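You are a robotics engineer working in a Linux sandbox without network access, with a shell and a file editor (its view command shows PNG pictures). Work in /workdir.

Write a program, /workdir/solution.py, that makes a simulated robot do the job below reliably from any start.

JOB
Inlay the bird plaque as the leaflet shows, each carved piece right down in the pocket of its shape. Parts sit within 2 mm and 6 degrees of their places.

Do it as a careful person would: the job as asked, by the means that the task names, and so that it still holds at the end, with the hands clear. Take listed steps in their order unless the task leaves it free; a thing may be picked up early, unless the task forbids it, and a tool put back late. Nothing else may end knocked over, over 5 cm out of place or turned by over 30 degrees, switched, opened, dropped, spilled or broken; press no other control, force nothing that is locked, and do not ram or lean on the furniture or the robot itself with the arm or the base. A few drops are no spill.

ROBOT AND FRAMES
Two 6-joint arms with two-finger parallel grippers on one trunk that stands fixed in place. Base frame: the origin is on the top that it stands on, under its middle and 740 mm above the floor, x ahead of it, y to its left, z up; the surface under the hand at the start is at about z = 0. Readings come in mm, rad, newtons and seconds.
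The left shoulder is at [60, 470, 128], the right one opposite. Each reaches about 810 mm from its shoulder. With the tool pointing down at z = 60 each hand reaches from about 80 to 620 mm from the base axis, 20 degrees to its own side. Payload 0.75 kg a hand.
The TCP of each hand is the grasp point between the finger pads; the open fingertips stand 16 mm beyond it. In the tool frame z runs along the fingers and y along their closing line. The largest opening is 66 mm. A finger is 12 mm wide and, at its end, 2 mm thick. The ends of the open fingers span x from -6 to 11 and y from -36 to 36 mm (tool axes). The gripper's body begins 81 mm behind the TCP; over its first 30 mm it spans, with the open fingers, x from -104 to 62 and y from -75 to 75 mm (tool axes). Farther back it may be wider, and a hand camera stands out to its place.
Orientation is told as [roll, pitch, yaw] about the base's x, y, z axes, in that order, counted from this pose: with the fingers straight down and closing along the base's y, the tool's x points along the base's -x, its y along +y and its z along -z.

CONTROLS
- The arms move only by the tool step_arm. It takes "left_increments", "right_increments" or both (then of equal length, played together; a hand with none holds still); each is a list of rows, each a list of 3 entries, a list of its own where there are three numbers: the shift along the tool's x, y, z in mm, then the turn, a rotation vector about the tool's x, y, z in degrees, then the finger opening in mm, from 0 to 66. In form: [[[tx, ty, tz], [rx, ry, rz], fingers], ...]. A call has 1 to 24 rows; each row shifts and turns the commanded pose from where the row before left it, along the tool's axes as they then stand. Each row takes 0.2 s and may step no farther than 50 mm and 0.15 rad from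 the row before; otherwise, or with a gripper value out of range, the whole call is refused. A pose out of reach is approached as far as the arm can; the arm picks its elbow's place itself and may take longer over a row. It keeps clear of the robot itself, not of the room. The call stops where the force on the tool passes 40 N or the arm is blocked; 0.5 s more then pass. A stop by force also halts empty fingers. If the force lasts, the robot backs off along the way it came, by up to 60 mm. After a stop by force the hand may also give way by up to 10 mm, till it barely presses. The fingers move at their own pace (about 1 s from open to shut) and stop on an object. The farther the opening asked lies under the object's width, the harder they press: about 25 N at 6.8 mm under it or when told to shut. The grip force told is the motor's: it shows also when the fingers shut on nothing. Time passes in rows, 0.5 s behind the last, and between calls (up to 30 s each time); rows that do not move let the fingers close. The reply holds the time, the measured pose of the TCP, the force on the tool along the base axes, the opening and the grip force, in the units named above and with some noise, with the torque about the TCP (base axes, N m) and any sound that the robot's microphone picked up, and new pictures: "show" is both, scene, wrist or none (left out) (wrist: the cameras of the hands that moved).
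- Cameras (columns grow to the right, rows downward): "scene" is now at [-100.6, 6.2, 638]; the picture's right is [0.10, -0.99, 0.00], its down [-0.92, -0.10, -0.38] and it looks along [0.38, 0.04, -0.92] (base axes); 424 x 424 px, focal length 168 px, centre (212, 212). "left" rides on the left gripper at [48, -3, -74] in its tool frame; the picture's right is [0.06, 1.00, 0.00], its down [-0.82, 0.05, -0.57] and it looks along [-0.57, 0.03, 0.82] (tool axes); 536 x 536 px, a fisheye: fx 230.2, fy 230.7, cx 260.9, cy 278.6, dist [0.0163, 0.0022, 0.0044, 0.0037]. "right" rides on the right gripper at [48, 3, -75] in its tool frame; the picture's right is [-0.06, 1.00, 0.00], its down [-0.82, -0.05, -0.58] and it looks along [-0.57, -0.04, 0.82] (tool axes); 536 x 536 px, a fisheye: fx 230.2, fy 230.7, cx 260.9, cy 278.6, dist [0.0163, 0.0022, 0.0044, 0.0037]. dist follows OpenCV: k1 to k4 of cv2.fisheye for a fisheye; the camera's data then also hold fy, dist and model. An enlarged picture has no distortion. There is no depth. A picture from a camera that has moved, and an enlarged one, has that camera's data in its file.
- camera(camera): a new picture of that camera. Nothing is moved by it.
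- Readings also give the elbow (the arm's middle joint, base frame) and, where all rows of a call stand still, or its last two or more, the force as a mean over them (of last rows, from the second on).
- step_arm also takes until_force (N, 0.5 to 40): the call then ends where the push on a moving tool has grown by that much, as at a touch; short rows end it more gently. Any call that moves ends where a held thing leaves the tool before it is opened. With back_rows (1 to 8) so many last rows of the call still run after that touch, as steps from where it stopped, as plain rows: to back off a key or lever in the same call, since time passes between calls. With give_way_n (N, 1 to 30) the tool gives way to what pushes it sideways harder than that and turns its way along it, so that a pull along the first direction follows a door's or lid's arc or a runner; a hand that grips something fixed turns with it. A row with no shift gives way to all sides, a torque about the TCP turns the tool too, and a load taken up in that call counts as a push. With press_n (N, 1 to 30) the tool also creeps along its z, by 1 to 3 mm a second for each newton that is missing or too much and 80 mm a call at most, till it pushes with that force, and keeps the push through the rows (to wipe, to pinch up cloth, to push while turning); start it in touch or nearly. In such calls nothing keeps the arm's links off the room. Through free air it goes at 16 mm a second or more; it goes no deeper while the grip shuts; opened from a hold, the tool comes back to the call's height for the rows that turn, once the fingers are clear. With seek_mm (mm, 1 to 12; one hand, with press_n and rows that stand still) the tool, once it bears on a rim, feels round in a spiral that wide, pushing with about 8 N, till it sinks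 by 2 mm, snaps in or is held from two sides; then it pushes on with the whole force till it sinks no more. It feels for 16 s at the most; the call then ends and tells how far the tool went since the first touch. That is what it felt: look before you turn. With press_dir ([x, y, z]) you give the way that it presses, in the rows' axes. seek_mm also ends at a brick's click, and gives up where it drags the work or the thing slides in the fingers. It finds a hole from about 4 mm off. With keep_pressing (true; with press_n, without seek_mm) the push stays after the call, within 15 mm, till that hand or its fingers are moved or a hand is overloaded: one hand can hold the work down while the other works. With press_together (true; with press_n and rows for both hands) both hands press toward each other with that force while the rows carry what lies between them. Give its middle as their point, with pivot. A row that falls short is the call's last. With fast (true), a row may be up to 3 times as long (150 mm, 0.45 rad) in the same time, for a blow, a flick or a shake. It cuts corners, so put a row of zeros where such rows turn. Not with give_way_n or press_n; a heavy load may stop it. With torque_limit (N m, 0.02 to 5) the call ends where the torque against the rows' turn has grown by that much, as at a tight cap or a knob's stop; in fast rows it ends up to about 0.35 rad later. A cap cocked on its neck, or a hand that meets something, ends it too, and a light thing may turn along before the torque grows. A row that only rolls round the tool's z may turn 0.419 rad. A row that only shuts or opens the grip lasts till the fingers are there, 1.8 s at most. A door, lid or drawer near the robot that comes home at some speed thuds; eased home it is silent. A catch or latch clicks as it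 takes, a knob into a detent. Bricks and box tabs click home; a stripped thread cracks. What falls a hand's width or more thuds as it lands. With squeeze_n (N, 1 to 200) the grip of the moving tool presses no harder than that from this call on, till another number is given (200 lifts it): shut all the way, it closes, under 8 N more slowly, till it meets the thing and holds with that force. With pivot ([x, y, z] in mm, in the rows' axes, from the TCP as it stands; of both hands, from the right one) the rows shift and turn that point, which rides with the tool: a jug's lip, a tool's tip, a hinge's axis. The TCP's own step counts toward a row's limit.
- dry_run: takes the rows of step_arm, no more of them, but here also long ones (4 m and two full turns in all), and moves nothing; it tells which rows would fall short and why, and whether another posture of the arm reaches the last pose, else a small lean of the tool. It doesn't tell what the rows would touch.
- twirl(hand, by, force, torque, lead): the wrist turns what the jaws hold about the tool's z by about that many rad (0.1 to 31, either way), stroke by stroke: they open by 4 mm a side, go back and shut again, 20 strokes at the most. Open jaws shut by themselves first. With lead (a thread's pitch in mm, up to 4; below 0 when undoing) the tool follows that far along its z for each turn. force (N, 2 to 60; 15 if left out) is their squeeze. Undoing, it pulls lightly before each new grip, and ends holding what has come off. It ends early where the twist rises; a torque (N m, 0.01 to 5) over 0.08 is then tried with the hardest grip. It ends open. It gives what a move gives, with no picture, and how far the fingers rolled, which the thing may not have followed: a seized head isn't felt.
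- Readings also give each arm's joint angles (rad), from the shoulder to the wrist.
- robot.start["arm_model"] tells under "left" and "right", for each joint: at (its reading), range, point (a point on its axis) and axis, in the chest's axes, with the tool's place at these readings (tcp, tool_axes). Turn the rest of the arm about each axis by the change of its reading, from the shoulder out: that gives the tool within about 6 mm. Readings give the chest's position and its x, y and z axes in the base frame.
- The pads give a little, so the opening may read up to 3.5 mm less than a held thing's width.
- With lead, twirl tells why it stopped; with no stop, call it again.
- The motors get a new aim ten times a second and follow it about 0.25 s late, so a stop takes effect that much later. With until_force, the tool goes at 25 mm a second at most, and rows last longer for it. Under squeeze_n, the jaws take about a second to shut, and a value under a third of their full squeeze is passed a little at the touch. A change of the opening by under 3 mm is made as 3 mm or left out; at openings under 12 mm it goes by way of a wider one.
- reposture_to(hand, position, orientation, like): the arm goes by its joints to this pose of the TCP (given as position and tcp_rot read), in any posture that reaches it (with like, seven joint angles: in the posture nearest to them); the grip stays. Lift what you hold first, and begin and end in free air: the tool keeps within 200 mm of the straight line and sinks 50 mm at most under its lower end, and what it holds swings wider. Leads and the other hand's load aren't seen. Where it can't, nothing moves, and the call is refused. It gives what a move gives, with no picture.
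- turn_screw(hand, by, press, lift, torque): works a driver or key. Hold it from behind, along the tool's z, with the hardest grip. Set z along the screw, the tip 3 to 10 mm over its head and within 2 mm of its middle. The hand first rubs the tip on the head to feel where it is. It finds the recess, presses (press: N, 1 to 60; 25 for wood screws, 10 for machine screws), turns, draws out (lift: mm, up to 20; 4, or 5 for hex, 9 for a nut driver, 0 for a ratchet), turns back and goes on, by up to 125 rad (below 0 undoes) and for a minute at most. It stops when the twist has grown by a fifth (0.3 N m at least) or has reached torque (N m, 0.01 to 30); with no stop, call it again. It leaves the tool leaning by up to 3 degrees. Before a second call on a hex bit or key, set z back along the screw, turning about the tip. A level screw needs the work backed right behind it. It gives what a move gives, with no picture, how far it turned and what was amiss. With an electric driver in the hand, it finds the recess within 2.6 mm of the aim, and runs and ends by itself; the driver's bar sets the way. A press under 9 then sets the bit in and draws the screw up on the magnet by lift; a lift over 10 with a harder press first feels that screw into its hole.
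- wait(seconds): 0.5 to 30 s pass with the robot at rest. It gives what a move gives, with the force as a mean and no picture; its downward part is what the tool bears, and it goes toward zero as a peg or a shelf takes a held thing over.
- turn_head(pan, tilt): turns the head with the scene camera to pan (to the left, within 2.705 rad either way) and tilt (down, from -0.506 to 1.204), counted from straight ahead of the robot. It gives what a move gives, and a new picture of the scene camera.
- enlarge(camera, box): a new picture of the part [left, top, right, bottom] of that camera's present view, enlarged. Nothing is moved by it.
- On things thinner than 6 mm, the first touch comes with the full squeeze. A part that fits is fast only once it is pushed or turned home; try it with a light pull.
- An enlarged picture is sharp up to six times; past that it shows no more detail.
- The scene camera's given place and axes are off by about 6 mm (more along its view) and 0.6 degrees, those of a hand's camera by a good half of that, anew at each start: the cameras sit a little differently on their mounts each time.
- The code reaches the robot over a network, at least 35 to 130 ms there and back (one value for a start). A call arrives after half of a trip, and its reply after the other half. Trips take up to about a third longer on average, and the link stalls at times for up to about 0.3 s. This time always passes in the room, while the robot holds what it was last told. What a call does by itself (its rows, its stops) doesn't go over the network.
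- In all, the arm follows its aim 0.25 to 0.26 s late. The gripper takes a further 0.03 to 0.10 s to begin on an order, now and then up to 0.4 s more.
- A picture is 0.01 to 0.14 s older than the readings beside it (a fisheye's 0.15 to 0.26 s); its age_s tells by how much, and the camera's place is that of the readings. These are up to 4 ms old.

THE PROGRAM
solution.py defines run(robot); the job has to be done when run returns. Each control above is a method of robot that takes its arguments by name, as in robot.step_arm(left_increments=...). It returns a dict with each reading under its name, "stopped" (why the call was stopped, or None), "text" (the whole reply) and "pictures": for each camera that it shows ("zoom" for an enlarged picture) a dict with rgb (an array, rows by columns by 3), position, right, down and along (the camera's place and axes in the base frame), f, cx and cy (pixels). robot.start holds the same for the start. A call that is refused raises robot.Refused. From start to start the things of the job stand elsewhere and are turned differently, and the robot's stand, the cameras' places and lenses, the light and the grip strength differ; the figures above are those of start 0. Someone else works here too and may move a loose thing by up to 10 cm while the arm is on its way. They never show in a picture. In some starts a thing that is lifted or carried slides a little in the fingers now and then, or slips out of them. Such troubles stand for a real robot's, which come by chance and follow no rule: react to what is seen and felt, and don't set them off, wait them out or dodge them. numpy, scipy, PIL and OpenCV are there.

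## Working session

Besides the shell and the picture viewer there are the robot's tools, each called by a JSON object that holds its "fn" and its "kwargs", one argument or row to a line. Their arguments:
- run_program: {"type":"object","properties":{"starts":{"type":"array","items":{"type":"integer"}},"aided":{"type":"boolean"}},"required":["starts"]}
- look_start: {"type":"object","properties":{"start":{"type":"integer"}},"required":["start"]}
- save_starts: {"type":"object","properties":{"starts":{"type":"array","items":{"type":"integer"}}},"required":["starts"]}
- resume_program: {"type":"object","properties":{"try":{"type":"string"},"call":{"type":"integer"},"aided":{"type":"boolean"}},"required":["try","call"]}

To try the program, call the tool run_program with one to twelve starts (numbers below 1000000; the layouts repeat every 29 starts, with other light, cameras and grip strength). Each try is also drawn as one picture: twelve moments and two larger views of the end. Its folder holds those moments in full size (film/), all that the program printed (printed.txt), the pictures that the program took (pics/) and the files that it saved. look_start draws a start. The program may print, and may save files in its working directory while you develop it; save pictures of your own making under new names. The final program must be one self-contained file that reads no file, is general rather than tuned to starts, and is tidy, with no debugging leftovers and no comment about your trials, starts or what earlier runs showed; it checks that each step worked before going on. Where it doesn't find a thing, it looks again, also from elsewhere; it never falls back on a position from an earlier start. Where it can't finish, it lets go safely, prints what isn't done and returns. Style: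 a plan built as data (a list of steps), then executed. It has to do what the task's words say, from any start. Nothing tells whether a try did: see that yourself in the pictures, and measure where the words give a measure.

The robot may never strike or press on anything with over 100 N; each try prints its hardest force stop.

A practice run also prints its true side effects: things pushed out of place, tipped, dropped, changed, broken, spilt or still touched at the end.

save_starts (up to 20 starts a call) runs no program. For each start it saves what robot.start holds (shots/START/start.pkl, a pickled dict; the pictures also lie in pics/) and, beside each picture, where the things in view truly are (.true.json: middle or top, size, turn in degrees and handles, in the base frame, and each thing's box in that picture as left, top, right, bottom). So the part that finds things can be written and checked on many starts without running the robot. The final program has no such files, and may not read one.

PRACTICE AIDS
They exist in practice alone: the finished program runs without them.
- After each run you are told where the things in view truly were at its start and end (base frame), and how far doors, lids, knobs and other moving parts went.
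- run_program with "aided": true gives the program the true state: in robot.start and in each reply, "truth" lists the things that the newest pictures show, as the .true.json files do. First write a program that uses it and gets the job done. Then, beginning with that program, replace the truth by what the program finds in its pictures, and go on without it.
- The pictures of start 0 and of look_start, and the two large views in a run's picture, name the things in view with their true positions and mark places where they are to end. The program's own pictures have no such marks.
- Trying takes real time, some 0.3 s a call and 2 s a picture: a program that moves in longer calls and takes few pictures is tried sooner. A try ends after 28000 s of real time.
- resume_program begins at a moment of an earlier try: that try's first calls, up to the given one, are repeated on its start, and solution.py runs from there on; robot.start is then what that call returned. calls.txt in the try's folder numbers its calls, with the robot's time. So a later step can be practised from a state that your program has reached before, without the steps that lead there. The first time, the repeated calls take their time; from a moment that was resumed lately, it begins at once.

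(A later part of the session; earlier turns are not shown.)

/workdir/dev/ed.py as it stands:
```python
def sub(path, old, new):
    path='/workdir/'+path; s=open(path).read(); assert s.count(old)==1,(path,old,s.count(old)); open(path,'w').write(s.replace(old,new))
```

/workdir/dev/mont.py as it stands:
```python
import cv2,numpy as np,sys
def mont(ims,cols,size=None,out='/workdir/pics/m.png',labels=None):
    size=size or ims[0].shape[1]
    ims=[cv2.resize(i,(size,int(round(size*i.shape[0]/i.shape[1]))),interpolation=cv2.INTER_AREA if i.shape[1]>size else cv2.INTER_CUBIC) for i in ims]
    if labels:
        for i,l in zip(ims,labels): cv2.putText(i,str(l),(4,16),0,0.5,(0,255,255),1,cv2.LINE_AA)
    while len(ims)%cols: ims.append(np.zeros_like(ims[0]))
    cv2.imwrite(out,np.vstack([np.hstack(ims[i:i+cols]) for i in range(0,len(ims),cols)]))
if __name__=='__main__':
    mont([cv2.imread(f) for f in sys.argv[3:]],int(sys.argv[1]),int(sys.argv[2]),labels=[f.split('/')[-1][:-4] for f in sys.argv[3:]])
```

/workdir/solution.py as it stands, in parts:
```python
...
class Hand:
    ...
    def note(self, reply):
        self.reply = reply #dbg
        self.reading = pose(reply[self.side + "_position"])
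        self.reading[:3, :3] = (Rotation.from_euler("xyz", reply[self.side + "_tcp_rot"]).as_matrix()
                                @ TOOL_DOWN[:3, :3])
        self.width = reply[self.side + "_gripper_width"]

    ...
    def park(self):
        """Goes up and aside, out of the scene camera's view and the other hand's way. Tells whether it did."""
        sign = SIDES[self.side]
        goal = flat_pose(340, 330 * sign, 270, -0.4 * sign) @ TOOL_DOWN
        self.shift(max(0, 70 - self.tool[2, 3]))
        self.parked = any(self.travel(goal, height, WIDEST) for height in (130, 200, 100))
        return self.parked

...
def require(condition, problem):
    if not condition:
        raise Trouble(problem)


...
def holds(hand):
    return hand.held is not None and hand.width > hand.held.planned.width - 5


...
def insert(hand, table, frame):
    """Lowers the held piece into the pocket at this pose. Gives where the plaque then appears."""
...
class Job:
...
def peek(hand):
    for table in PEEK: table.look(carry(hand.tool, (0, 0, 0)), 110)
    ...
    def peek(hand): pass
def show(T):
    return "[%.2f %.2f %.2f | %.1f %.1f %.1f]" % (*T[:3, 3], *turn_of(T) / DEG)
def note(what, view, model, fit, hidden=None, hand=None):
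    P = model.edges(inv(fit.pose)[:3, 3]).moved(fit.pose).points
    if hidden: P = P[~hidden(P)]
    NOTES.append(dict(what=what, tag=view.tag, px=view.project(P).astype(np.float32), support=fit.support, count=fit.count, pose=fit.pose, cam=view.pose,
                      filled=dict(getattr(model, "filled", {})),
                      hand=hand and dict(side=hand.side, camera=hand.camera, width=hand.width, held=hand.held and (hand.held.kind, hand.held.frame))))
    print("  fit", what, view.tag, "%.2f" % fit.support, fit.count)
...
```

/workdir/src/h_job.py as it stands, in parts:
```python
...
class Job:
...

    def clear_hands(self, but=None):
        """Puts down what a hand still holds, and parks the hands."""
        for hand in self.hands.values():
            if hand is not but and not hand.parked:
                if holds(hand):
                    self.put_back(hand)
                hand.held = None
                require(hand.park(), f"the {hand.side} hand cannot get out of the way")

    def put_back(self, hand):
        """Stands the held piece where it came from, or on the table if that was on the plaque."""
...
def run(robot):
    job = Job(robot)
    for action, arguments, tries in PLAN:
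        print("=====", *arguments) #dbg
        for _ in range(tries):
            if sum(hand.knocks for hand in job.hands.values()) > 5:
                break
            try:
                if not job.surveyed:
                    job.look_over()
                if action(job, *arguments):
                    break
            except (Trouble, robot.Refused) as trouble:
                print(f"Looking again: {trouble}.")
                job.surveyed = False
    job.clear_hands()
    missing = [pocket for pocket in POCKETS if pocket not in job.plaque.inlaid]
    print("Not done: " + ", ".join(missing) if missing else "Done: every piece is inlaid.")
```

```bash
cd /workdir; cat src/g_skills.py; cat dev/build.sh dev/dbg.py dev/ed.py dev/lib.py dev/show.py
```

```text
# ----------------------------------------------------------------------------- what a hand does
# Even when corrected, a hand's readings are a little off, by an amount that changes only slowly with
# its posture. So a thing is taken to be where the hand's camera sees it from the pose that is read,
# and the hand is steered by its readings to that place.

SCALES = (0.88, 0.94, 1.0, 1.06, 1.12)
HOVER = 42.0
# Where a hand looks at the plaque from to learn its offsets: back, toward its own side, yaw and lean.
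VANTAGES = ((30, 150, -40, 0), (10, 50, -130, 0), (90, 0, 10, 0), (10, 0, -60, -25))
# Where to aim beside the pocket's apparent place, try by try, along and across the fingers' pads.
FEELERS = ((0, 0), (0, 0), (0.8, 0), (-0.8, 0), (0, 0.7), (0, -0.7), (1.5, 0), (-1.5, 0))


class Trouble(Exception):
    """A step did not work out."""


def require(condition, problem):
    if not condition:
        raise Trouble(problem)


@dataclass
class Held:
    """A piece between the fingers: its pose in the tool's frame, and where and how it was taken."""
    kind: str
    frame: np.ndarray
    origin: np.ndarray
    planned: Grip

    @property
    def grip(self):
        return Grip(inv(self.frame), self.planned.width, 0.0)


def holds(hand):
    return hand.held is not None and hand.width > hand.held.planned.width - 5


def keep_turn(kind, frame, like):
    """A round piece's pose turned about its axis to agree with another one."""
    return frame @ pose(turn=(0, 0, yaw_of(inv(frame) @ like))) if kind == "berry" else frame


def search_piece(hand, kind, guess):
    """The pose of a piece that stands within some centimetres of the guess, at any yaw, or None."""
    model = PIECES[kind]
    top = carry(guess, (0, 0, model.height))
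    view = hand.look(top, model.radius + 38)
    overhead = Overhead(view, top, model.radius + 50, 0.8, hand.covers)
    matches = overhead.match(model, top, 34, yaws_of(kind, 7.5), SCALES)
    fit = best_fit(view, model, distinct(matches, 3), (3, 1.5, 0.8, 0.5), (5, 0.06), hand.covers)
    if fit.support < CONVINCING:
        turned = fit_edges(view, model, fit.pose @ flat_pose(0, 0, 0, np.pi), (3, 1.5), (5, 0.06), hand.covers)
        fit = max((improve(view, model, start, (7, 3, 1.5, 0.8, 0.5), (5, 0.06), hand.covers)
                   for start in (fit, turned)), key=lambda fit: fit.support)
    note("search " + kind, view, model, fit, hand.covers, hand) #dbg
    return keep_turn(kind, view.pose @ fit.pose, guess) if fit.support > 0.68 else None


def refit_piece(hand, kind, guess, hidden, tilt=0.06):
    """Looks closely at a piece that is within some millimetres and degrees of the guess.

    Gives its pose and the share of its edges that the picture bears out.
    """
    model = PIECES[kind]
    view = hand.look(carry(guess, model.middle), model.radius + 9)
    trust = (3, 3, 3, tilt, tilt, 0.15)
    fit = fit_edges(view, model, inv(view.pose) @ guess, (2.5, 1.2, 0.7, 0.5), trust, hidden)
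    fit = improve(view, model, fit, (4, 2.5, 1.2, 0.7, 0.5), trust, hidden)
    note("refit " + kind, view, model, fit, hidden, hand) #dbg
    return keep_turn(kind, view.pose @ fit.pose, guess), fit.support


def check_held(hand):
    """Measures anew how the piece sits between the fingers."""
    held = hand.held
    require(holds(hand), f"the {held.kind} is not between the fingers")
    frame, support = refit_piece(hand, held.kind, hand.tool @ held.frame, hand.covers, 0.15)
    require(support > 0.5, f"the {held.kind} does not show between the fingers")
    print("  held", held.kind, round(support, 2), "moved", show(inv(held.frame) @ inv(hand.tool) @ frame), "width", hand.width, round(held.planned.width, 1)) #dbg
    held.frame = inv(hand.tool) @ frame


def sight_plaque(hand, plaque, guess, rough=False):
    """Where the plaque appears to this hand. A rough guess may be off by centimetres."""
    view, trust = hand.look(), (10, 0.08)

    def hidden(points):
        covered = hand.covers(points)
        if hand.held:
            into = inv(hand.held.frame) @ hand.camera
            covered |= PIECES[hand.held.kind].hides(carry(into, points), into[:3, 3], 1.5)
        return covered

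    fit = fit_edges(view, plaque, inv(view.pose) @ guess, (3, 1.5, 1), trust, hidden)
    if rough or fit.support < 0.7:
        top = carry(guess, plaque.middle)
        yaws = yaw_of(guess) + np.arange(-12, 13, 1.5) * DEG
        matches = Overhead(view, top, 200, 2, hidden).match(plaque, top, 45, yaws, SCALES)
        starts = [view.pose @ fit.pose] + [frame for _, frame in matches[:7]]
        fit = best_fit(view, plaque, starts, (6, 3, 1.5, 1), trust, hidden, CONVINCING)
        fit = improve(view, plaque, fit, (5, 3, 1.5, 1), trust, hidden)
    note("plaque", view, plaque, fit, hidden, hand) #dbg
    require(fit.support > 0.6 and fit.count > 50, "the plaque is not where it was")
    return view.pose @ fit.pose


def calibrate(hand, table):
    """Learns how the camera sits on the hand, then the arm's offsets from several looks at the plaque."""
    require(any(hand.shift(height) and hand.calibrate_camera() for height in (0, -60, -60)),
            "the fingertips do not show")
    sign, sightings = SIDES[hand.side], []
    for back, aside, yaw, lean in VANTAGES:
        tool = (flat_pose(*(table.frame[:2, 3] + (-back, sign * aside)), 110, sign * yaw * DEG)
                @ TOOL_DOWN @ pose(turn=(0, lean * DEG, 0)))
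        require(hand.travel(tool, 110, WIDEST), "the hand was stopped")
        seen = sight_plaque(hand, table.plaque, table.frame, rough=True)
        sightings.append((hand.reading, inv(hand.tool) @ seen))
        hand.calibrate_arm(sightings, table.frame)


def pick(hand, table, piece, grip, frame):
    """Takes a loose piece with this grip; frame is the piece's pose that the grip refers to.

    Where the piece proves to be turned otherwise than thought, it notes that and takes nothing.
    """
    kind = piece.kind
    require(hand.travel(raised(frame @ grip.tool, HOVER), TRAVEL_HEIGHT, WIDEST), "the hand was stopped on its way")
    seen = search_piece(hand, kind, frame)
    if seen is None:
        table.mistaken.append(piece)
        grip.failures += 1
        raise Trouble(f"the {kind} is not where it was")
    turn = wrap(yaw_of(seen) - yaw_of(frame))
    print("  seen", kind, show(inv(frame) @ seen)) #dbg
    if abs(turn) > 15 * DEG:
        piece.frame = frame @ pose(turn=(0, 0, turn))
        return
    stopped = f"the hand was stopped at the {kind}"
    require(hand.settle(seen @ raised(grip.tool, 19), 2.0, opening=grip.width + PICK_GAP), stopped)
    seen, support = refit_piece(hand, kind, seen, hand.covers)
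    require(support > 0.6, f"the {kind} is not where it was")
    print("  over grip", show(inv(seen @ raised(grip.tool, 19)) @ hand.tool)) #dbg
    require(hand.settle(seen @ raised(grip.tool, 12), 2.0, 3) and hand.settle(seen @ grip.tool, 1.2), stopped)
    print("  at grip", show(inv(seen @ grip.tool) @ hand.tool)) #dbg
    hand.play([hand.aim] * 2, 0)
    table.loose = [other for other in table.loose if other is not piece]
    between_pads = inv(hand.tool) @ seen
    between_pads[1, 3] = inv(grip.tool)[1, 3]
    hand.held = Held(kind, between_pads, seen, grip)
    require(hand.shift(24), f"the {kind} could not be lifted")


def let_go(hand):
    """Opens the fingers a little, draws them up clear of the piece and opens them wide."""
    hand.play([hand.aim] * 2, hand.width + RELEASE_GAP)
    hand.held = None
    clear = raised(hand.tool, 20)
    hand.nudge(raised(hand.tool, 8))
    hand.settle(clear, 3.0, 3)
    hand.play([hand.aim], WIDEST)


def set_down(hand, table, frame, doubt):
    """Stands the held piece at this pose, whose height is known to within the doubt.

    The arm is soft enough to be aimed that much too low.
    """
    kind = hand.held.kind
    goal = frame @ inv(hand.held.frame)
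    require(hand.travel(raised(goal, 35), TRAVEL_HEIGHT) and hand.settle(raised(goal, doubt + 6), 2.0, 4),
            f"the hand was stopped with the {kind}")
    for height in np.arange(doubt + 3, -doubt - 1, -3):
        require(hand.nudge(raised(goal, max(height, hand.tool[2, 3] - goal[2, 3] - 3))),
                f"the hand was stopped with the {kind}")
    print("  set down", show(inv(goal) @ hand.tool)) #dbg
    let_go(hand)
    table.loose.append(Loose(kind, flat_pose(*frame[:3, 3], yaw_of(frame))))


def tumble(hand, goal):
    """Touches the held piece down on its edge, with the hand rolled to this pose, and lays it over.

    The lower finger is drawn out from under it while the upper one wipes it on its way.
    """
    stopped = f"the hand was stopped with the {hand.held.kind}"
    require(hand.travel(raised(goal, 35), TRAVEL_HEIGHT) and hand.settle(raised(goal, 8), 2.0, 4), stopped)
    require(hand.nudge(raised(goal, 4)) and hand.settle(goal, 1.5, 2), stopped)
    print("  touch", show(inv(goal) @ hand.tool), (hand.tool - goal)[:3, 3].round(1)) #dbg
    peek(hand) #dbg
    hand.play([hand.aim] * 2, hand.width + 7)
    hand.held = None
    peek(hand) #dbg
    away = pose((0, 0, 0.2) - unit(goal[:3, 2] * (1, 1, 0)))
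    for share in (8, 16, 26, 40):
        hand.nudge(pose(share * away[:3, 3]) @ goal)
        peek(hand) #dbg
    hand.shift(40)


def insert(hand, table, frame):
    """Lowers the held piece into the pocket at this pose. Gives where the plaque then appears."""
    held = hand.held
    place = inv(table.frame) @ frame
    stopped = f"the hand was stopped with the {held.kind}"
    goal = frame @ inv(held.frame)
    require(hand.travel(raised(goal, max(HOVER, TRAVEL_HEIGHT - 10 - goal[2, 3])), TRAVEL_HEIGHT), stopped)
    check_held(hand)
    seen = sight_plaque(hand, table.plaque, table.frame)
    print("  plaque seen", show(inv(table.frame @ place) @ seen @ place)) #dbg
    require(hand.settle(seen @ place @ raised(inv(held.frame), 26), 2.0, 2), stopped)
    seen = sight_plaque(hand, table.plaque, seen)
    for feeler in FEELERS:
        require(hand.settle(seen @ place @ raised(inv(held.frame), 12), 1.5, 3), stopped)
        check_held(hand)
        aside = pose((held.frame[:3, :3].T @ (*feeler, 0)) * (1, 1, 0))
        seen, height = lower(hand, table.plaque, seen, place @ aside)
        if height < POCKET_DEPTH - 2.5:
            return seen
        require(height < POCKET_DEPTH + 4, f"something is in the {held.kind}'s way")
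    held.planned.failures += 1
    raise Trouble(f"the {held.kind} does not go into its pocket")


def lower(hand, plaque, seen, place):
    """One try at the pocket, in short steps, each made only when the piece is in line.

    Gives where the plaque appears, and how high the piece has remained over the pocket's floor.
    """
    model = PIECES[hand.held.kind]
    foot = at_height(model.outline, 0)
    lowest, idle = np.inf, 0
    for step in range(24):
        require(holds(hand), f"the {model.kind} is not between the fingers")
        if step % 3 == 0:
            seen = sight_plaque(hand, plaque, seen)
        off = inv(seen @ place) @ hand.tool @ hand.held.frame
        height = off[2, 3]
        astray = norm((carry(off, foot) - foot)[:, :2], axis=1).max()
        print("  lower", step, show(off), "astray %.2f" % astray, idle) #dbg
        if height < lowest - 0.4:
            lowest, idle = height, 0
        if height < 0.7 or idle > 3:
            break
        if height < POCKET_DEPTH - 3:
            aim = flat_pose(*off[:2, 3], max(height - 2, -0.7), yaw_of(off))
        elif astray < 0.6 + 0.03 * step or height < POCKET_DEPTH - 1.5:
            aim = pose((0, 0, height - 2))
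        else:
            aim = pose((0, 0, max(POCKET_DEPTH + 1, height - 3)))
        idle += height - aim[2, 3] > 1.3
        require(hand.nudge(seen @ place @ aim @ inv(hand.held.frame)), f"the hand was stopped with the {model.kind}")
    return seen, height


def check_seated(hand, plaque, pocket, seen):
    """Looks at the piece in a doubtful pocket, and lifts the doubt if it is right down.

    Gives where the piece appears, or None if it does not show.
    """
    model, place = PIECES[kind_of(pocket)], plaque.place_of(pocket)
    seen = sight_plaque(hand, plaque, seen)
    camera = hand.tool @ hand.camera
    cover = plaque.cover(pocket, inv(camera) @ seen)
    found, support = refit_piece(hand, model.kind, seen @ place, lambda points: cover(points) | hand.covers(points))
    frame = inv(seen) @ found
    off = inv(place) @ frame
    print("RESULT", pocket, show(off), round(support, 2), "t", hand.reply["clock"]) #dbg
    if support < 0.68 or off[2, 3] < -3.5:
        return None
    resting = slid(frame, carry(inv(seen), camera[:3, 3]), model, place[2, 3])
    if abs(off[2, 3]) < 2.3 and tilt_of(off) < 4 * DEG and apart(resting, place, model.radius) < 2.2:
        plaque.filled[pocket] = resting
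        plaque.doubtful.discard(pocket)
    return found

#!/bin/bash
cd /workdir; cat src/[a-y]_*.py "$@" dev/dbg.py > solution.py; python3 -m py_compile solution.py
import os, pickle, time
NOTES = []
if "peek" not in globals():
    def peek(hand): pass
def show(T):
    return "[%.2f %.2f %.2f | %.1f %.1f %.1f]" % (*T[:3, 3], *turn_of(T) / DEG)
def note(what, view, model, fit, hidden=None, hand=None):
    P = model.edges(inv(fit.pose)[:3, 3]).moved(fit.pose).points
    if hidden: P = P[~hidden(P)]
    NOTES.append(dict(what=what, tag=view.tag, px=view.project(P).astype(np.float32), support=fit.support, count=fit.count, pose=fit.pose, cam=view.pose,
                      filled=dict(getattr(model, "filled", {})),
                      hand=hand and dict(side=hand.side, camera=hand.camera, width=hand.width, held=hand.held and (hand.held.kind, hand.held.frame))))
    print("  fit", what, view.tag, "%.2f" % fit.support, fit.count)
class Recorder:
    def __init__(self, robot):
        self._r = robot; self.start = robot.start; self.Refused = robot.Refused; self.calls = []
        for k, p in self.start["pictures"].items(): p["tag"] = "000_" + k
    def __getattr__(self, name):
        def call(**kw):
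            o = getattr(self._r, name)(**kw)
            for k, p in o.get("pictures", {}).items(): p["tag"] = "%03d_%s" % (len(self.calls) + 1, k)
            self.calls.append((name, kw, {k: ({n: {a: b for a, b in p.items() if a != "rgb"} for n, p in v.items()} if k == "pictures" else v) for k, v in o.items()}))
            return o
        return call
_view_init = View.__init__
def _init(self, picture):
    _view_init(self, picture); self.tag = picture.get("tag")
View.__init__ = _init
_run = run
def run(robot):
    import builtins, traceback
    log = open("log.txt", "w"); real = builtins.print; rec = Recorder(robot)
    def say(*a, **k):
        real("#%d" % len(rec.calls), *a, file=log, flush=True)
        if str(a[0]).startswith(("STOP", "Looking", "Not done", "Done")): real("#%d" % len(rec.calls), *a)
    globals()["print"] = say
    try:
        _run(rec)
    except Exception:
        traceback.print_exc(file=log); raise
    finally:
        pickle.dump((rec.calls, NOTES), open("log.pkl", "wb")); log.close()
def sub(path, old, new):
    path='/workdir/'+path; s=open(path).read(); assert s.count(old)==1,(path,old,s.count(old)); open(path,'w').write(s.replace(old,new))
import glob,pickle,sys,time
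for f in sorted(glob.glob('/workdir/src/[a-y]_*.py')): exec(compile(open(f).read(),f,'exec'))
sys.path.insert(0,'/workdir/dev')
from mont import mont
np.set_printoptions(precision=2,suppress=True,linewidth=220)
def draw(view,model,T,im=None,col=(255,255,0),hidden=None,gain=1.3,up=1):
    if im is None: im=cv2.resize(np.clip(view.rgb[...,::-1]*gain,0,255).astype(np.uint8),None,fx=up,fy=up,interpolation=cv2.INTER_CUBIC)
    P=model.edges(inv(T)[:3,3]).moved(T).points
    if hidden: P=P[~hidden(P)]
    for u,v in (view.project(P)+.5)*up-.5:
        if abs(u)<5000 and abs(v)<5000: cv2.circle(im,(int(u*16),int(v*16)),10,col,-1,cv2.LINE_AA,4)
    return im
def note(*a,**k): pass
def peek(hand): pass
"""show.py cols size RUN n n ... RUN n ... : pictures with the recorded fits drawn (np = plain)"""
import sys,pickle,glob,cv2,numpy as np,functools
sys.path.insert(0,'/workdir/dev')
from mont import mont
@functools.cache
def load(run):
    C,N=pickle.load(open(f'/workdir/runs/{run}/log.pkl','rb'))
    P=[p for n,k,o in C for p in o.get('pictures',{}).values()]
    fs=sorted((f for f in glob.glob(f'/workdir/runs/{run}/pics/*.png') if '/000_' not in f),key=lambda f:int(f.split('/')[-1].split('_')[0]))
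    return C,N,{int(p['tag'].split('_')[0]):(p,f) for p,f in zip(P,fs)}
def pic(run,n):
    p,f=load(run)[2][n]; return dict(p,rgb=cv2.imread(f)[...,::-1].copy())
def picture(run,n,up=2,plain=False):
    im=pic(run,n)['rgb'][...,::-1]; g=min(2.2,150/max(30,np.percentile(im,70)))
    im=cv2.resize(np.clip(im*g,0,255).astype(np.uint8),None,fx=up,fy=up,interpolation=cv2.INTER_CUBIC); lab=f'{run[4:]} {n}'
    for k,N in enumerate([N for N in load(run)[1] if N['tag'] and int(N['tag'].split('_')[0])==n]):
        lab+=' %s %.2f'%(N['what'],N['support'])
        if not plain:
          for u,v in (N['px']+.5)*up-.5:
            if abs(u)<5000 and abs(v)<5000: cv2.circle(im,(int(u*16),int(v*16)),18,[(255,255,0),(255,0,255),(0,255,0)][k%3],-1,cv2.LINE_AA,4)
    return im,lab
if __name__=='__main__':
    cols,size=int(sys.argv[1]),int(sys.argv[2]); ims=[];labs=[]
    for a in sys.argv[3:]:
        if 'start' in a: run=a; continue
        im,l=picture(run,int(a.rstrip('p')),plain=a.endswith('p')); ims.append(im); labs.append(l)
    mont(ims,cols,size,labels=labs)
```

```bash
cd /workdir; python3 - <<'EOF'
import sys; sys.path.insert(0,'dev')
from ed import sub
sub('src/h_job.py','''    def clear_hands(self, but=None):
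        """Puts down what a hand still holds, and parks the hands."""
        for hand in self.hands.values():
            if hand is not but and not hand.parked:
                if holds(hand):
                    self.put_back(hand)
                hand.held = None
                require(hand.park(), f"the {hand.side} hand cannot get out of the way")
''','''    def clear_hand(self, hand):
        """Puts down what the hand still holds, and parks it. Tells whether it is out of the way."""
        if holds(hand):
            self.put_back(hand)
        hand.held = None
        return hand.parked or hand.park()

    def clear_hands(self, but=None):
        for hand in self.hands.values():
            require(hand is but or self.clear_hand(hand), f"the {hand.side} hand cannot get out of the way")
''')
sub('src/h_job.py','''    job.clear_hands()
    missing =''','''    for hand in job.hands.values():
        job.clear_hand(hand)
    missing =''')
EOF
cat > dev/final.sh <<'EOF'
#!/bin/bash
cd /workdir; cat src/[a-y]_*.py | grep -v '#dbg$' > solution.py; python3 -m py_compile solution.py; wc -l solution.py; grep -n 'dbg\|note(\|peek(\|show(' solution.py | grep -v 'self.note(\|def note('
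EOF
chmod +x dev/final.sh; dev/final.sh; dev/build.sh; cat dev/sum.py
```

```text
1625 solution.py
"""per insertion: tries (steps), result"""
import sys,re
for run in sys.argv[1:]:
    print('##',run); line=''
    for l in open(f'/workdir/runs/{run}/log.txt'):
        n,_,t=l.strip().partition(' '); t=t.strip()
        if t.startswith('====='): 
            if line: print(line)
            line=n+' '+t[6:]+':'
        elif t.startswith('grip'): w=t.split(); line+=f' <{w[1][0]}{w[3]} w{w[5]}>'
        elif t.startswith('lower'):
            w=t.split()
            if w[1]=='0': line+=' T'
            line=re.sub(r' T[^ ]*$',' T%s@%.1f'%(w[1],float(w[4])),line)
        elif t.startswith('RESULT'): line+=' R'+t[t.index('['):t.index(' t ')]
        elif t.startswith('Looking'): line+=' !'+n+' '+t[19:29]
        elif t.startswith('relay'): line+=' relay'
    print(line)
```

{"fn": "run_program", "kwargs": {
  "starts": [26,27,28,65,17,20]
}}

```text
start 26: the program ran to its end; ended at 685 s after 626 calls; force stops 0; side effects: none; picture: runs/019_start26/film.png
truly, at the start (base frame, mm): walnut plaque middle [342.0, 22.0, 12.0], turned -105.0 degrees; bird body middle [401.0, 350.0, 16.0], turned -102.0 degrees; bird wing middle [411.0, 246.0, 15.0], turned -65.0 degrees; bird tail middle [325.0, 234.0, 16.0], turned -125.0 degrees; branch middle [281.0, 351.0, 15.0], turned -80.0 degrees; long leaf middle [401.0, -187.0, 15.0], turned -90.0 degrees; long leaf middle [400.0, -263.0, 15.0], turned -105.0 degrees; long leaf middle [400.0, -340.0, 15.0], turned -150.0 degrees; short leaf middle [296.0, -188.0, 15.0], turned -120.0 degrees; short leaf middle [296.0, -263.0, 15.0], turned -80.0 degrees; short leaf middle [296.0, -338.0, 15.0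], turned -25.0 degrees; berry middle [163.0, 293.0, 9.0], turned 69.0 degrees; berry middle [260.0, 215.0, 15.0], turned -90.0 degrees; leaf tray middle [355.0, -265.0, 8.0], turned -90.0 degrees; bird tray middle [355.0, 305.0, 8.0], turned -90.0 degrees; leaflet middle [609.0, 27.0, 133.0], turned -91.0 degrees
truly, at the end (base frame, mm): walnut plaque middle [342.0, 22.0, 12.0], turned -105.0 degrees; bird body middle [358.0, 26.0, 28.0], turned -105.0 degrees; bird wing middle [348.0, 21.0, 41.0], turned -105.0 degrees; bird tail middle [290.0, 11.0, 28.0], turned -105.0 degrees; branch middle [312.0, 67.0, 27.0], turned -113.0 degrees; long leaf middle [378.0, 83.0, 27.0], turned -89.0 degrees; long leaf middle [282.0, -35.0, 27.0], turned 115.0 degrees; long leaf middle [386.0, -55.0, 27.0], turned -140.0 degrees; short leaf middle [430.0, 68.0, 27.0], turned -71.0 degrees; short leaf middle [332.0, -47.0, 27.0], turned 175.0 degrees; short leaf middle [288.0, 106.0, 27.0], turned 20.0 degrees; berry middle [270.0, 54.0, 27.0], turned 115.0 degrees; berry middle [413.0, -18.0, 27.0], turned -104.0 degrees; bird tray middle [355.0, 305.0, 8.0], turned -90.0 degrees; leaf tray middle [355.0, -265.0, 8.0], turned -90.0 degrees; duster middle [321.0, -521.0, 19.0], its own corners [[269.0, -541.0, 7.0], [227.0, -470.0, 1.0], [317.0, -547.0, 44.0], [369.0, -599.0, 1.0]], 21% lying open
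#626 Done: every piece is inlaid.

start 27: the program ran to its end; ended at 664 s after 624 calls; force stops 0; side effects: none; picture: runs/019_start27/film.png
truly, at the start (base frame, mm): walnut plaque middle [365.0, 65.0, 12.0], turned -99.0 degrees; bird body middle [401.0, 400.0, 16.0], turned -102.0 degrees; bird wing middle [411.0, 296.0, 15.0], turned -65.0 degrees; bird tail middle [325.0, 284.0, 16.0], turned -125.0 degrees; branch middle [281.0, 401.0, 15.0], turned -80.0 degrees; long leaf middle [393.0, -125.0, 15.0], turned -89.0 degrees; long leaf middle [394.0, -201.0, 15.0], turned -104.0 degrees; long leaf middle [394.0, -277.0, 15.0], turned -149.0 degrees; short leaf middle [288.0, -127.0, 15.0], turned -119.0 degrees; short leaf middle [289.0, -202.0, 15.0], turned -79.0 degrees; short leaf middle [290.0, -277.0, 15.0], turned -24.0 degrees; berry middle [233.0, 364.0, 15.0], turned 12.0 degrees; berry middle [260.0, 265.0, 15.0], turned -90.0 degrees; leaf tray middle [348.0, -203.0, 8.0], turned -89.0 degrees; bird tray middle [355.0, 355.0, 8.0], turned -90.0 degrees; leaflet middle [607.0, 85.0, 133.0], turned -90.0 degrees
truly, at the end (base frame, mm): walnut plaque middle [365.0, 65.0, 12.0], turned -99.0 degrees; bird body middle [381.0, 71.0, 28.0], turned -99.0 degrees; bird wing middle [372.0, 64.0, 41.0], turned -100.0 degrees; bird tail middle [314.0, 48.0, 28.0], turned -99.0 degrees; branch middle [331.0, 107.0, 27.0], turned -107.0 degrees; long leaf middle [312.0, 3.0, 27.0], turned 121.0 degrees; long leaf middle [394.0, 130.0, 27.0], turned -84.0 degrees; long leaf middle [416.0, -6.0, 27.0], turned -135.0 degrees; short leaf middle [448.0, 119.0, 27.0], turned -64.0 degrees; short leaf middle [362.0, -4.0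, 27.0], turned -179.0 degrees; short leaf middle [302.0, 144.0, 27.0], turned 26.0 degrees; berry middle [290.0, 89.0, 27.0], turned -12.0 degrees; berry middle [439.0, 34.0, 27.0], turned -129.0 degrees; bird tray middle [355.0, 355.0, 8.0], turned -90.0 degrees; duster middle [321.0, -471.0, 19.0], its own corners [[269.0, -491.0, 7.0], [227.0, -420.0, 1.0], [317.0, -497.0, 44.0], [369.0, -549.0, 1.0]], 21% lying open; leaf tray middle [348.0, -203.0, 8.0], turned -89.0 degrees
#624 Done: every piece is inlaid.

start 28: the program ran to its end; ended at 582 s after 546 calls; force stops 0; side effects: none; picture: runs/019_start28/film.png
truly, at the start (base frame, mm): walnut plaque middle [343.0, 24.0, 12.0], turned -95.0 degrees; bird body middle [401.0, 350.0, 16.0], turned -102.0 degrees; bird wing middle [411.0, 246.0, 15.0], turned -65.0 degrees; bird tail middle [325.0, 234.0, 16.0], turned -125.0 degrees; branch middle [281.0, 351.0, 15.0], turned -80.0 degrees; long leaf middle [401.0, -187.0, 15.0], turned -90.0 degrees; long leaf middle [400.0, -263.0, 15.0], turned -105.0 degrees; long leaf middle [400.0, -340.0, 15.0], turned -150.0 degrees; short leaf middle [296.0, -188.0, 15.0], turned -120.0 degrees; short leaf middle [296.0, -263.0, 15.0], turned -80.0 degrees; short leaf middle [296.0, -338.0, 15.0], turned -25.0 degrees; berry middle [225.0, 380.0, 15.0], turned -144.0 degrees; berry middle [260.0, 215.0, 15.0], turned -90.0 degrees; leaf tray middle [355.0, -265.0, 8.0], turned -90.0 degrees; bird tray middle [355.0, 305.0, 8.0], turned -90.0 degrees; leaflet middle [618.0, 17.0, 133.0], turned -91.0 degrees
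truly, at the end (base frame, mm): walnut plaque middle [343.0, 24.0, 12.0], turned -95.0 degrees; bird body middle [357.0, 31.0, 28.0], turned -95.0 degrees; bird wing middle [348.0, 23.0, 41.0], turned -94.0 degrees; bird tail middle [293.0, 5.0, 28.0], turned -96.0 degrees; branch middle [307.0, 63.0, 27.0], turned -103.0 degrees; long leaf middle [398.0, -44.0, 27.0], turned -130.0 degrees; long leaf middle [367.0, 90.0, 27.0], turned -80.0 degrees; long leaf middle [294.0, -42.0, 27.0], turned 125.0 degrees; short leaf middle [422.0, 83.0, 27.0], turned -61.0 degrees; short leaf middle [275.0, 98.0, 27.0], turned 29.0 degrees; short leaf middle [343.0, -46.0, 27.0], turned -175.0 degrees; berry middle [266.0, 44.0, 27.0], turned -118.0 degrees; bird tray middle [353.0, 305.0, 8.0], turned -90.0 degrees; leaf tray middle [355.0, -265.0, 8.0], turned -90.0 degrees; duster middle [321.0, -521.0, 19.0], its own corners [[269.0, -541.0, 7.0], [227.0, -470.0, 1.0], [317.0, -547.0, 44.0], [369.0, -599.0, 1.0]], 21% lying open; leaflet middle [618.0, 17.0, 133.0], turned -91.0 degrees
#546 Done: every piece is inlaid.

start 65: the program ran to its end; ended at 636 s after 602 calls; force stops 0; side effects: none; picture: runs/019_start65/film.png
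truly, at the start (base frame, mm): walnut plaque middle [364.0, 37.0, 12.0], turned -91.0 degrees; bird body middle [397.0, 355.0, 16.0], turned -101.0 degrees; bird wing middle [409.0, 251.0, 15.0], turned -64.0 degrees; bird tail middle [323.0, 238.0, 16.0], turned -124.0 degrees; branch middle [278.0, 354.0, 15.0], turned -79.0 degrees; long leaf middle [401.0, -187.0, 15.0], turned -90.0 degrees; long leaf middle [400.0, -263.0, 15.0], turned -105.0 degrees; long leaf middle [400.0, -340.0, 15.0], turned -150.0 degrees; short leaf middle [296.0, -188.0, 15.0], turned -120.0 degrees; short leaf middle [296.0, -263.0, 15.0], turned -80.0 degrees; short leaf middle [296.0, -338.0, 15.0], turned -25.0 degrees; berry middle [221.0, 325.0, 15.0], turned -103.0 degrees; berry middle [258.0, 218.0, 15.0], turned -89.0 degrees; leaf tray middle [355.0, -265.0, 8.0], turned -90.0 degrees; bird tray middle [352.0, 310.0, 8.0], turned -89.0 degrees; leaflet middle [615.0, 59.0, 133.0], turned -88.0 degrees
truly, at the end (base frame, mm): walnut plaque middle [368.0, 37.0, 12.0], turned -92.0 degrees; bird body middle [383.0, 45.0, 28.0], turned -92.0 degrees; bird wing middle [374.0, 37.0, 41.0], turned -93.0 degrees; bird tail middle [320.0, 16.0, 28.0], turned -92.0 degrees; branch middle [329.0, 73.0, 27.0], turned -100.0 degrees; long leaf middle [388.0, 104.0, 27.0], turned -77.0 degrees; long leaf middle [322.0, -30.0, 27.0], turned 128.0 degrees; long leaf middle [427.0, -28.0, 27.0], turned -127.0 degrees; short leaf middle [443.0, 101.0, 27.0], turned -57.0 degrees; short leaf middle [373.0, -32.0, 27.0], turned -172.0 degrees; short leaf middle [296.0, 108.0, 27.0], turned 33.0 degrees; berry middle [290.0, 52.0, 27.0], turned -105.0 degrees; berry middle [445.0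, 14.0, 27.0], turned -105.0 degrees; bird tray middle [351.0, 310.0, 8.0], turned -89.0 degrees; leaf tray middle [355.0, -265.0, 8.0], turned -90.0 degrees; duster middle [321.0, -521.0, 19.0], its own corners [[269.0, -541.0, 7.0], [227.0, -470.0, 1.0], [317.0, -547.0, 44.0], [369.0, -599.0, 1.0]], 21% lying open
#602 Done: every piece is inlaid.

start 17: the program ran to its end; ended at 772 s after 720 calls; force stops 0; side effects: none; picture: runs/019_start17/film.png
truly, at the start (base frame, mm): walnut plaque middle [328.0, 16.0, 12.0], turned 177.0 degrees; bird body middle [401.0, 350.0, 16.0], turned -102.0 degrees; bird wing middle [411.0, 246.0, 15.0], turned -65.0 degrees; bird tail middle [325.0, 234.0, 16.0], turned -125.0 degrees; branch middle [281.0, 351.0, 15.0], turned -80.0 degrees; long leaf middle [400.0, -176.0, 15.0], turned -90.0 degrees; long leaf middle [400.0, -252.0, 15.0], turned -105.0 degrees; long leaf middle [399.0, -329.0, 15.0], turned -150.0 degrees; short leaf middle [295.0, -176.0, 15.0], turned -120.0 degrees; short leaf middle [295.0, -252.0, 15.0], turned -80.0 degrees; short leaf middle [295.0, -327.0, 15.0], turned -25.0 degrees; berry middle [235.0, 309.0, 15.0], turned 150.0 degrees; berry middle [260.0, 215.0, 15.0], turned -90.0 degrees; bird tray middle [355.0, 305.0, 8.0], turned -90.0 degrees; leaf tray middle [354.0, -254.0, 8.0], turned -90.0 degrees; leaflet middle [609.0, 22.0, 133.0], turned -92.0 degrees
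truly, at the end (base frame, mm): walnut plaque middle [327.0, 18.0, 12.0], turned 178.0 degrees; bird body middle [334.0, 3.0, 28.0], turned 178.0 degrees; bird wing middle [325.0, 12.0, 41.0], turned 178.0 degrees; bird tail middle [304.0, 66.0, 28.0], turned 178.0 degrees; branch middle [363.0, 56.0, 27.0], turned 170.0 degrees; long leaf middle [258.0, 63.0, 27.0], turned 38.0 degrees; long leaf middle [261.0, -42.0, 27.0], turned 143.0 degrees; long leaf middle [393.0, -3.0, 27.0], turned -167.0 degrees; short leaf middle [258.0, 13.0, 27.0], turned 98.0 degrees; short leaf middle [390.0, -58.0, 27.0], turned -147.0 degrees; short leaf middle [396.0, 90.0, 27.0], turned -57.0 degrees; berry middle [342.0, 95.0, 27.0], turned 105.0 degrees; berry middle [304.0, -59.0, 27.0], turned -132.0 degrees; bird tray middle [355.0, 305.0, 8.0], turned -90.0 degrees; leaf tray middle [354.0, -254.0, 8.0], turned -90.0 degrees; duster middle [321.0, -521.0, 19.0], its own corners [[269.0, -541.0, 7.0], [227.0, -470.0, 1.0], [317.0, -547.0, 44.0], [369.0, -599.0, 1.0]], 21% lying open
#570 Looking again: the berry is not where it was.
#720 Done: every piece is inlaid.

start 20: the program ran to its end; ended at 641 s after 577 calls; force stops 0; side effects: none; picture: runs/019_start20/film.png
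truly, at the start (base frame, mm): walnut plaque middle [334.0, 25.0, 12.0], turned -77.0 degrees; bird body middle [401.0, 350.0, 16.0], turned -102.0 degrees; bird wing middle [411.0, 246.0, 15.0], turned -65.0 degrees; bird tail middle [325.0, 234.0, 16.0], turned -125.0 degrees; branch middle [281.0, 351.0, 15.0], turned -80.0 degrees; long leaf middle [401.0, -187.0, 15.0], turned -90.0 degrees; long leaf middle [400.0, -263.0, 15.0], turned -105.0 degrees; long leaf middle [400.0, -340.0, 15.0], turned -150.0 degrees; short leaf middle [296.0, -188.0, 15.0], turned -120.0 degrees; short leaf middle [296.0, -263.0, 15.0], turned -80.0 degrees; short leaf middle [296.0, -338.0, 15.0], turned -25.0 degrees; berry middle [145.0, 263.0, 9.0], turned 70.0 degrees; berry middle [260.0, 215.0, 15.0], turned -90.0 degrees; leaf tray middle [355.0, -265.0, 8.0], turned -90.0 degrees; bird tray middle [355.0, 305.0, 8.0], turned -90.0 degrees; leaflet middle [610.0, 25.0, 133.0], turned -93.0 degrees
truly, at the end (base frame, mm): walnut plaque middle [333.0, 26.0, 12.0], turned -77.0 degrees; bird body middle [345.0, 37.0, 28.0], turned -77.0 degrees; bird wing middle [338.0, 27.0, 41.0], turned -77.0 degrees; bird tail middle [292.0, -8.0, 28.0], turned -77.0 degrees; branch middle [286.0, 52.0, 27.0], turned -85.0 degrees; long leaf middle [335.0, 96.0, 27.0], turned -62.0 degrees; long leaf middle [408.0, -22.0, 27.0], turned -111.0 degrees; long leaf middle [306.0, -52.0, 27.0], turned 143.0 degrees; short leaf middle [390.0, 107.0, 27.0], turned -42.0 degrees; short leaf middle [356.0, -40.0, 27.0], turned -157.0 degrees; short leaf middle [245.0, 75.0, 27.0], turned 49.0 degrees; berry middle [254.0, 20.0, 27.0], turned 55.0 degrees; berry middle [413.0, 23.0,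 27.0], turned -122.0 degrees; bird tray middle [355.0, 305.0, 8.0], turned -90.0 degrees; leaf tray middle [355.0, -265.0, 8.0], turned -90.0 degrees; duster middle [321.0, -521.0, 19.0], its own corners [[269.0, -541.0, 7.0], [227.0, -470.0, 1.0], [317.0, -547.0, 44.0], [369.0, -599.0, 1.0]], 21% lying open
#519 STOP left stopped in row 9 (left hand): the held thing left the tool; the commanded pose is now the measured one [  46. -129.   -9.]
#519 Looking again: the hand was stopped with the berry.
#577 Done: every piece is inlaid.
```

```bash
cd /workdir; ls runs/019_start28/film | tail -4; python3 dev/sum.py 019_start28 019_start20 | cut -c1-220; grep -n "#51[0-9]\|#52[0-9]" runs/019_start20/log.txt | cut -c1-250 | head -30
```

```text
08_308s.png
09_381s.png
10_523s.png
11_582s.png
## 019_start28
#0 left:
#19 right:
#33 body: <l0 w44> T7@0.1 R[-0.14 -0.70 0.15 | 0.0 0.1 -0.0] 0.99
#71 wing: <l10 w51> T5@0.6 R[0.22 -0.24 -0.47 | -0.0 0.1 1.1] 0.94
#105 tail: <l0 w18> T12@1.8 R[0.40 0.05 0.15 | -0.1 -0.5 -0.3] 0.95
#152 branch: <l0 w15> T7@0.7 R[-0.22 0.54 0.11 | -0.2 -0.6 0.1] 0.94
#191 left long leaf: <r30 w21> T3@-0.3 R[0.24 0.13 -0.49 | 0.3 -0.2 0.0] 0.91
#224 upper long leaf: <r0 w21> <r0 w21> T4@0.2 R[-0.26 -0.37 0.34 | 0.2 0.3 0.1] 0.95
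#260 lower long leaf: <r0 w21> T13@0.6 R[-0.23 0.20 0.08 | 0.1 -0.2 -0.1] 0.94
#308 upper short leaf: <r30 w25> T15@0.5 R[-0.02 -0.18 -0.02 | -0.2 0.0 -0.6] 0.88
#356 right short leaf: <r0 w25> <r0 w25> T7@-0.2 R[0.37 -0.50 -0.19 | -0.4 0.6 0.1] 0.89
#397 lower short leaf: <r20 w24> T11@0.2 R[-0.49 0.18 0.41 | 0.3 0.4 -0.8] 0.83
#440 upper berry: <l20 w18> T9@0.6 R[0.08 -0.45 0.67 | 0.0 -0.1 -0.0] 0.85
#487 lower berry: <l20 w18> T12@2.5 R[-0.48 -0.00 1.63 | -0.2 0.4 0.0] 0.81
#533 True:
#539 body:
#539 wing:
#539 tail:
#539 branch: <l0 w15> R[-0.63 0.26 0.81 | -1.3 1.1 0.2] 0.94
#544 left long leaf:
#544 upper long leaf:
#544 lower long leaf:
#544 upper short leaf:
#544 right short leaf:
#544 lower short leaf:
#544 upper berry:
#544 lower berry:
## 019_start20
#0 left:
#19 right:
#33 body: <l0 w44> T5@-0.1 R[-0.40 -0.25 -0.11 | -0.2 0.1 0.0] 0.99
#72 wing: <l10 w51> T4@-0.2 R[-0.24 -0.48 -0.18 | -0.4 0.1 -0.2] 0.96
#103 tail: <l0 w18> T7@-0.3 R[-0.01 0.47 0.07 | 0.0 -0.6 0.3] 0.97
#140 branch: <l0 w15> T6@0.0 R[0.03 -0.35 -0.44 | -0.8 -0.9 -0.0] 0.93
#176 left long leaf: <r30 w21> T2@-0.3 R[0.19 -0.13 -0.54 | 0.4 -0.1 -0.7] 0.88
#207 upper long leaf: <r10 w21> T11@6.7 T9@0.0 R[0.36 -0.36 0.30 | -0.1 0.3 0.5] 0.92
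#270 lower long leaf: <r0 w21> T5@0.2 R[0.95 -0.28 0.21 | -0.5 1.3 0.1] 0.94
#308 upper short leaf: <r30 w25> T3@0.2 R[0.58 -0.22 -0.13 | -0.1 0.1 0.0] 0.86
#341 right short leaf: <r0 w25> T6@0.0 R[0.22 -0.59 -0.13 | -0.4 0.6 -0.0] 0.93
#377 lower short leaf: <r0 w25> relay <l0 w25> T20@0.6 R[0.44 -0.54 -1.16 | -0.5 0.5 1.0] 0.91
#463 upper berry: <l10 w18> T9@1.1 R[0.12 0.05 0.58 | 0.1 0.2 0.0] 0.97
#507 lower berry: <l10 w18> !#519 hand was s <l0 w18> T9@1.2 R[0.51 0.12 0.36 | 0.2 -0.1 -0.0] 0.85
#563 True:
#569 body:
#569 wing:
#569 tail:
#569 branch:
#569 left long leaf:
#569 upper long leaf:
#569 lower long leaf:
#569 upper short leaf:
#569 right short leaf:
#569 lower short leaf: <l0 w25> R[-0.16 0.80 0.97 | -0.2 0.7 1.2] 0.88
#575 upper berry:
#575 lower berry:
405:#511   fit refit berry 511_zoom 0.90 38
406:#511   over grip [-0.04 1.40 1.61 | -0.6 1.8 -0.1]
407:#515   at grip [0.32 -0.24 0.29 | 0.0 -0.1 -0.1]
408:#518   fit refit berry 518_zoom 0.90 36
409:#518   held berry 0.9 moved [0.15 0.12 -0.07 | -0.1 -0.2 -0.0] width 17.0 18.0
410:#519 STOP left stopped in row 9 (left hand): the held thing left the tool; the commanded pose is now the measured one [  46. -129.   -9.]
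411:#519 Looking again: the hand was stopped with the berry.
412:#524   fit survey 523_zoom 0.93 485
413:#524    cand berry [220. 124.   0.] 0.94 0.80 0.81
414:#524    cand berry [220. 124.   0.] 0.93 0.80 0.81
415:#524    cand berry [410.  25.  24.] 0.72 0.70 0.67
416:#524 survey (array([335.,  29.]), -78) [array([361., 305.]), array([ 353., -257.])] [('berry', [220.0, 124.0, 0.0], 0.64)] Counter()
417:#524  grip left -0.7 0 width 18 at [220. 124.   0.]
418:#526   fit search berry 526_zoom 0.86 43
419:#526   seen berry [-0.60 -1.75 1.85 | -0.0 0.1 -0.0]
420:#529   fit refit berry 529_zoom 0.78 42
421:#529   over grip [-0.52 -0.11 1.58 | -0.4 -0.3 0.1]
```

View /workdir/runs/019_start28/film.png

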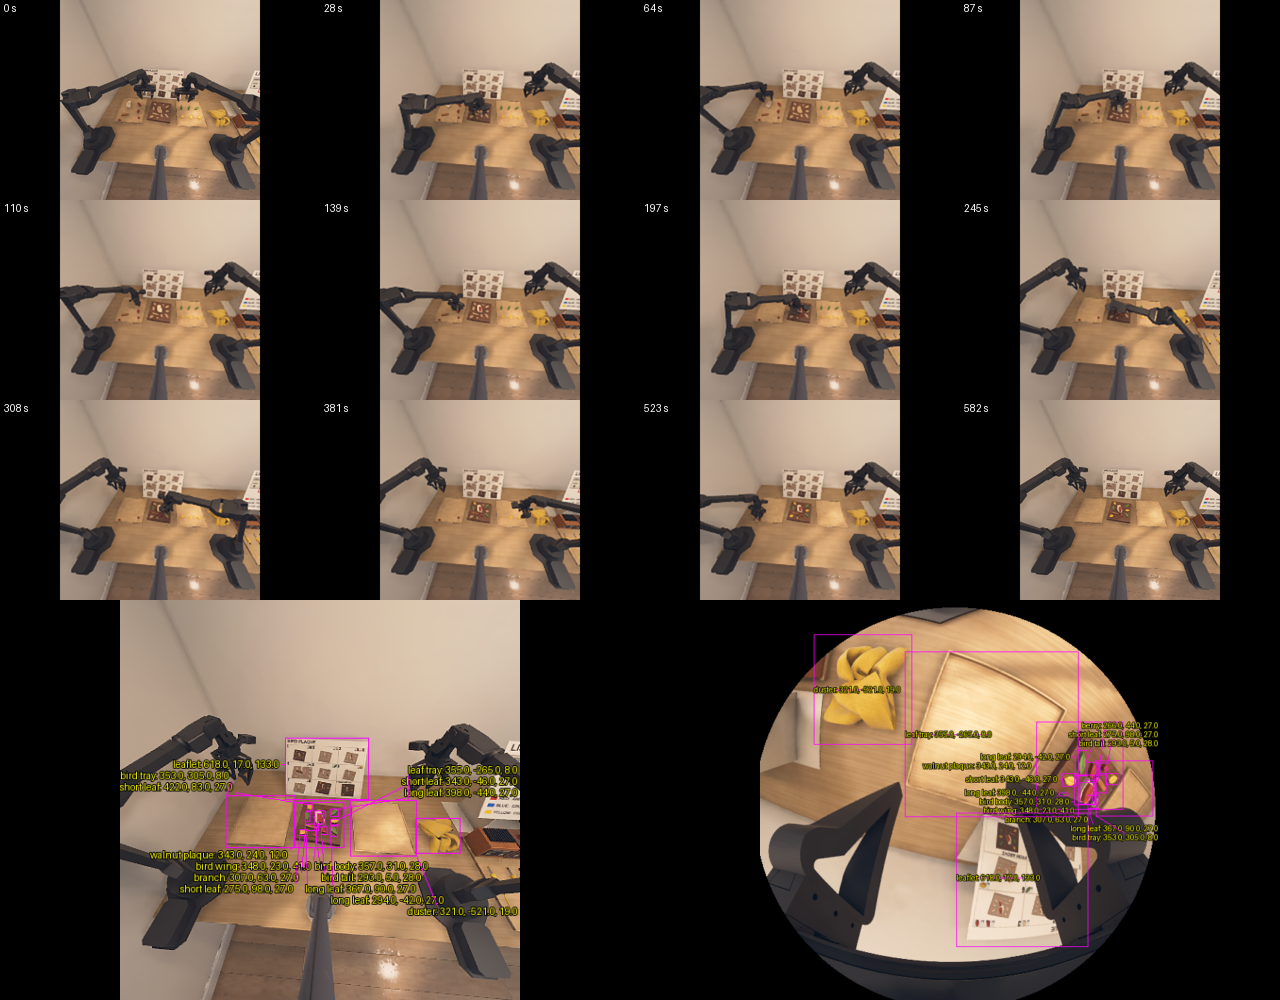

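```bash
cd /workdir; grep -n "inlaid" runs/019_start28/log.txt | head -14 | cut -c1-100; python3 dev/show.py 2 500 019_start28 539p 019_start65 $(grep "fit inlaid" runs/019_start65/log.txt | awk '{print $4}' | cut -d_ -f1)p
```

```text
439:#539   fit inlaid 539_zoom 0.96 707
440:#539   inlaid body 0.96 77
441:#539   inlaid wing 0.95 35
442:#539   inlaid tail 0.97 32
443:#539   inlaid branch 0.6 40
444:#539   inlaid left long leaf 0.99 43
445:#539   inlaid upper long leaf 0.94 42
446:#539   inlaid lower long leaf 1.0 49
447:#539   inlaid upper short leaf 0.99 34
448:#539   inlaid right short leaf 0.95 38
449:#539   inlaid lower short leaf 0.98 41
450:#539   inlaid upper berry 0.86 15
451:#539   inlaid lower berry 0.92 19
470:#546 Done: every piece is inlaid.
```

View /workdir/pics/m.png

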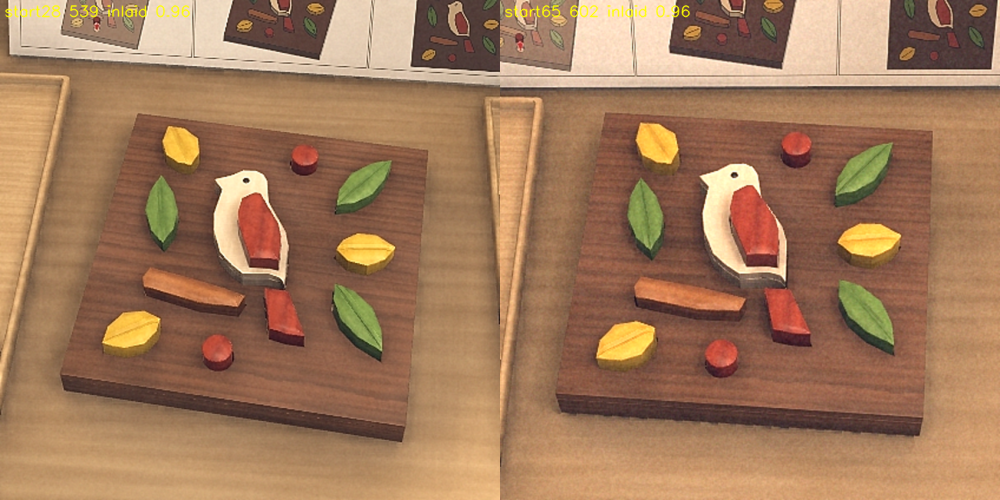

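```bash
cd /workdir; grep -n "fit.*berry\|fit inlaid" runs/019_start20/log.txt | awk '{printf "%s %s %s; ", $4,$6,$7}'; python3 dev/show.py 4 300 019_start20 508p 511p 518p 526p 529p 562p 569p 506p
```

```text
berry 0.89 39; berry 0.84 37; berry 0.83 34; berry 0.93 38; berry 0.83 44; berry 0.97 36; berry 0.86 37; berry 0.90 38; berry 0.90 36; berry 0.86 43; berry 0.78 42; berry 0.85 44; berry 0.77 40; berry 0.77 48; berry 0.85 33; 569_zoom 737 ; Traceback (most recent call last):
  File "/workdir/dev/show.py", line 26, in <module>
    im,l=picture(run,int(a.rstrip('p')),plain=a.endswith('p')); ims.append(im); labs.append(l)
         ~~~~~~~^^^^^^^^^^^^^^^^^^^^^^^^^^^^^^^^^^^^^^^^^^^^^^
  File "/workdir/dev/show.py", line 14, in picture
    im=pic(run,n)['rgb'][...,::-1]; g=min(2.2,150/max(30,np.percentile(im,70)))
       ~~~^^^^^^^
  File "/workdir/dev/show.py", line 12, in pic
    p,f=load(run)[2][n]; return dict(p,rgb=cv2.imread(f)[...,::-1].copy())
        ~~~~~~~~~~~~^^^
KeyError: 508
```

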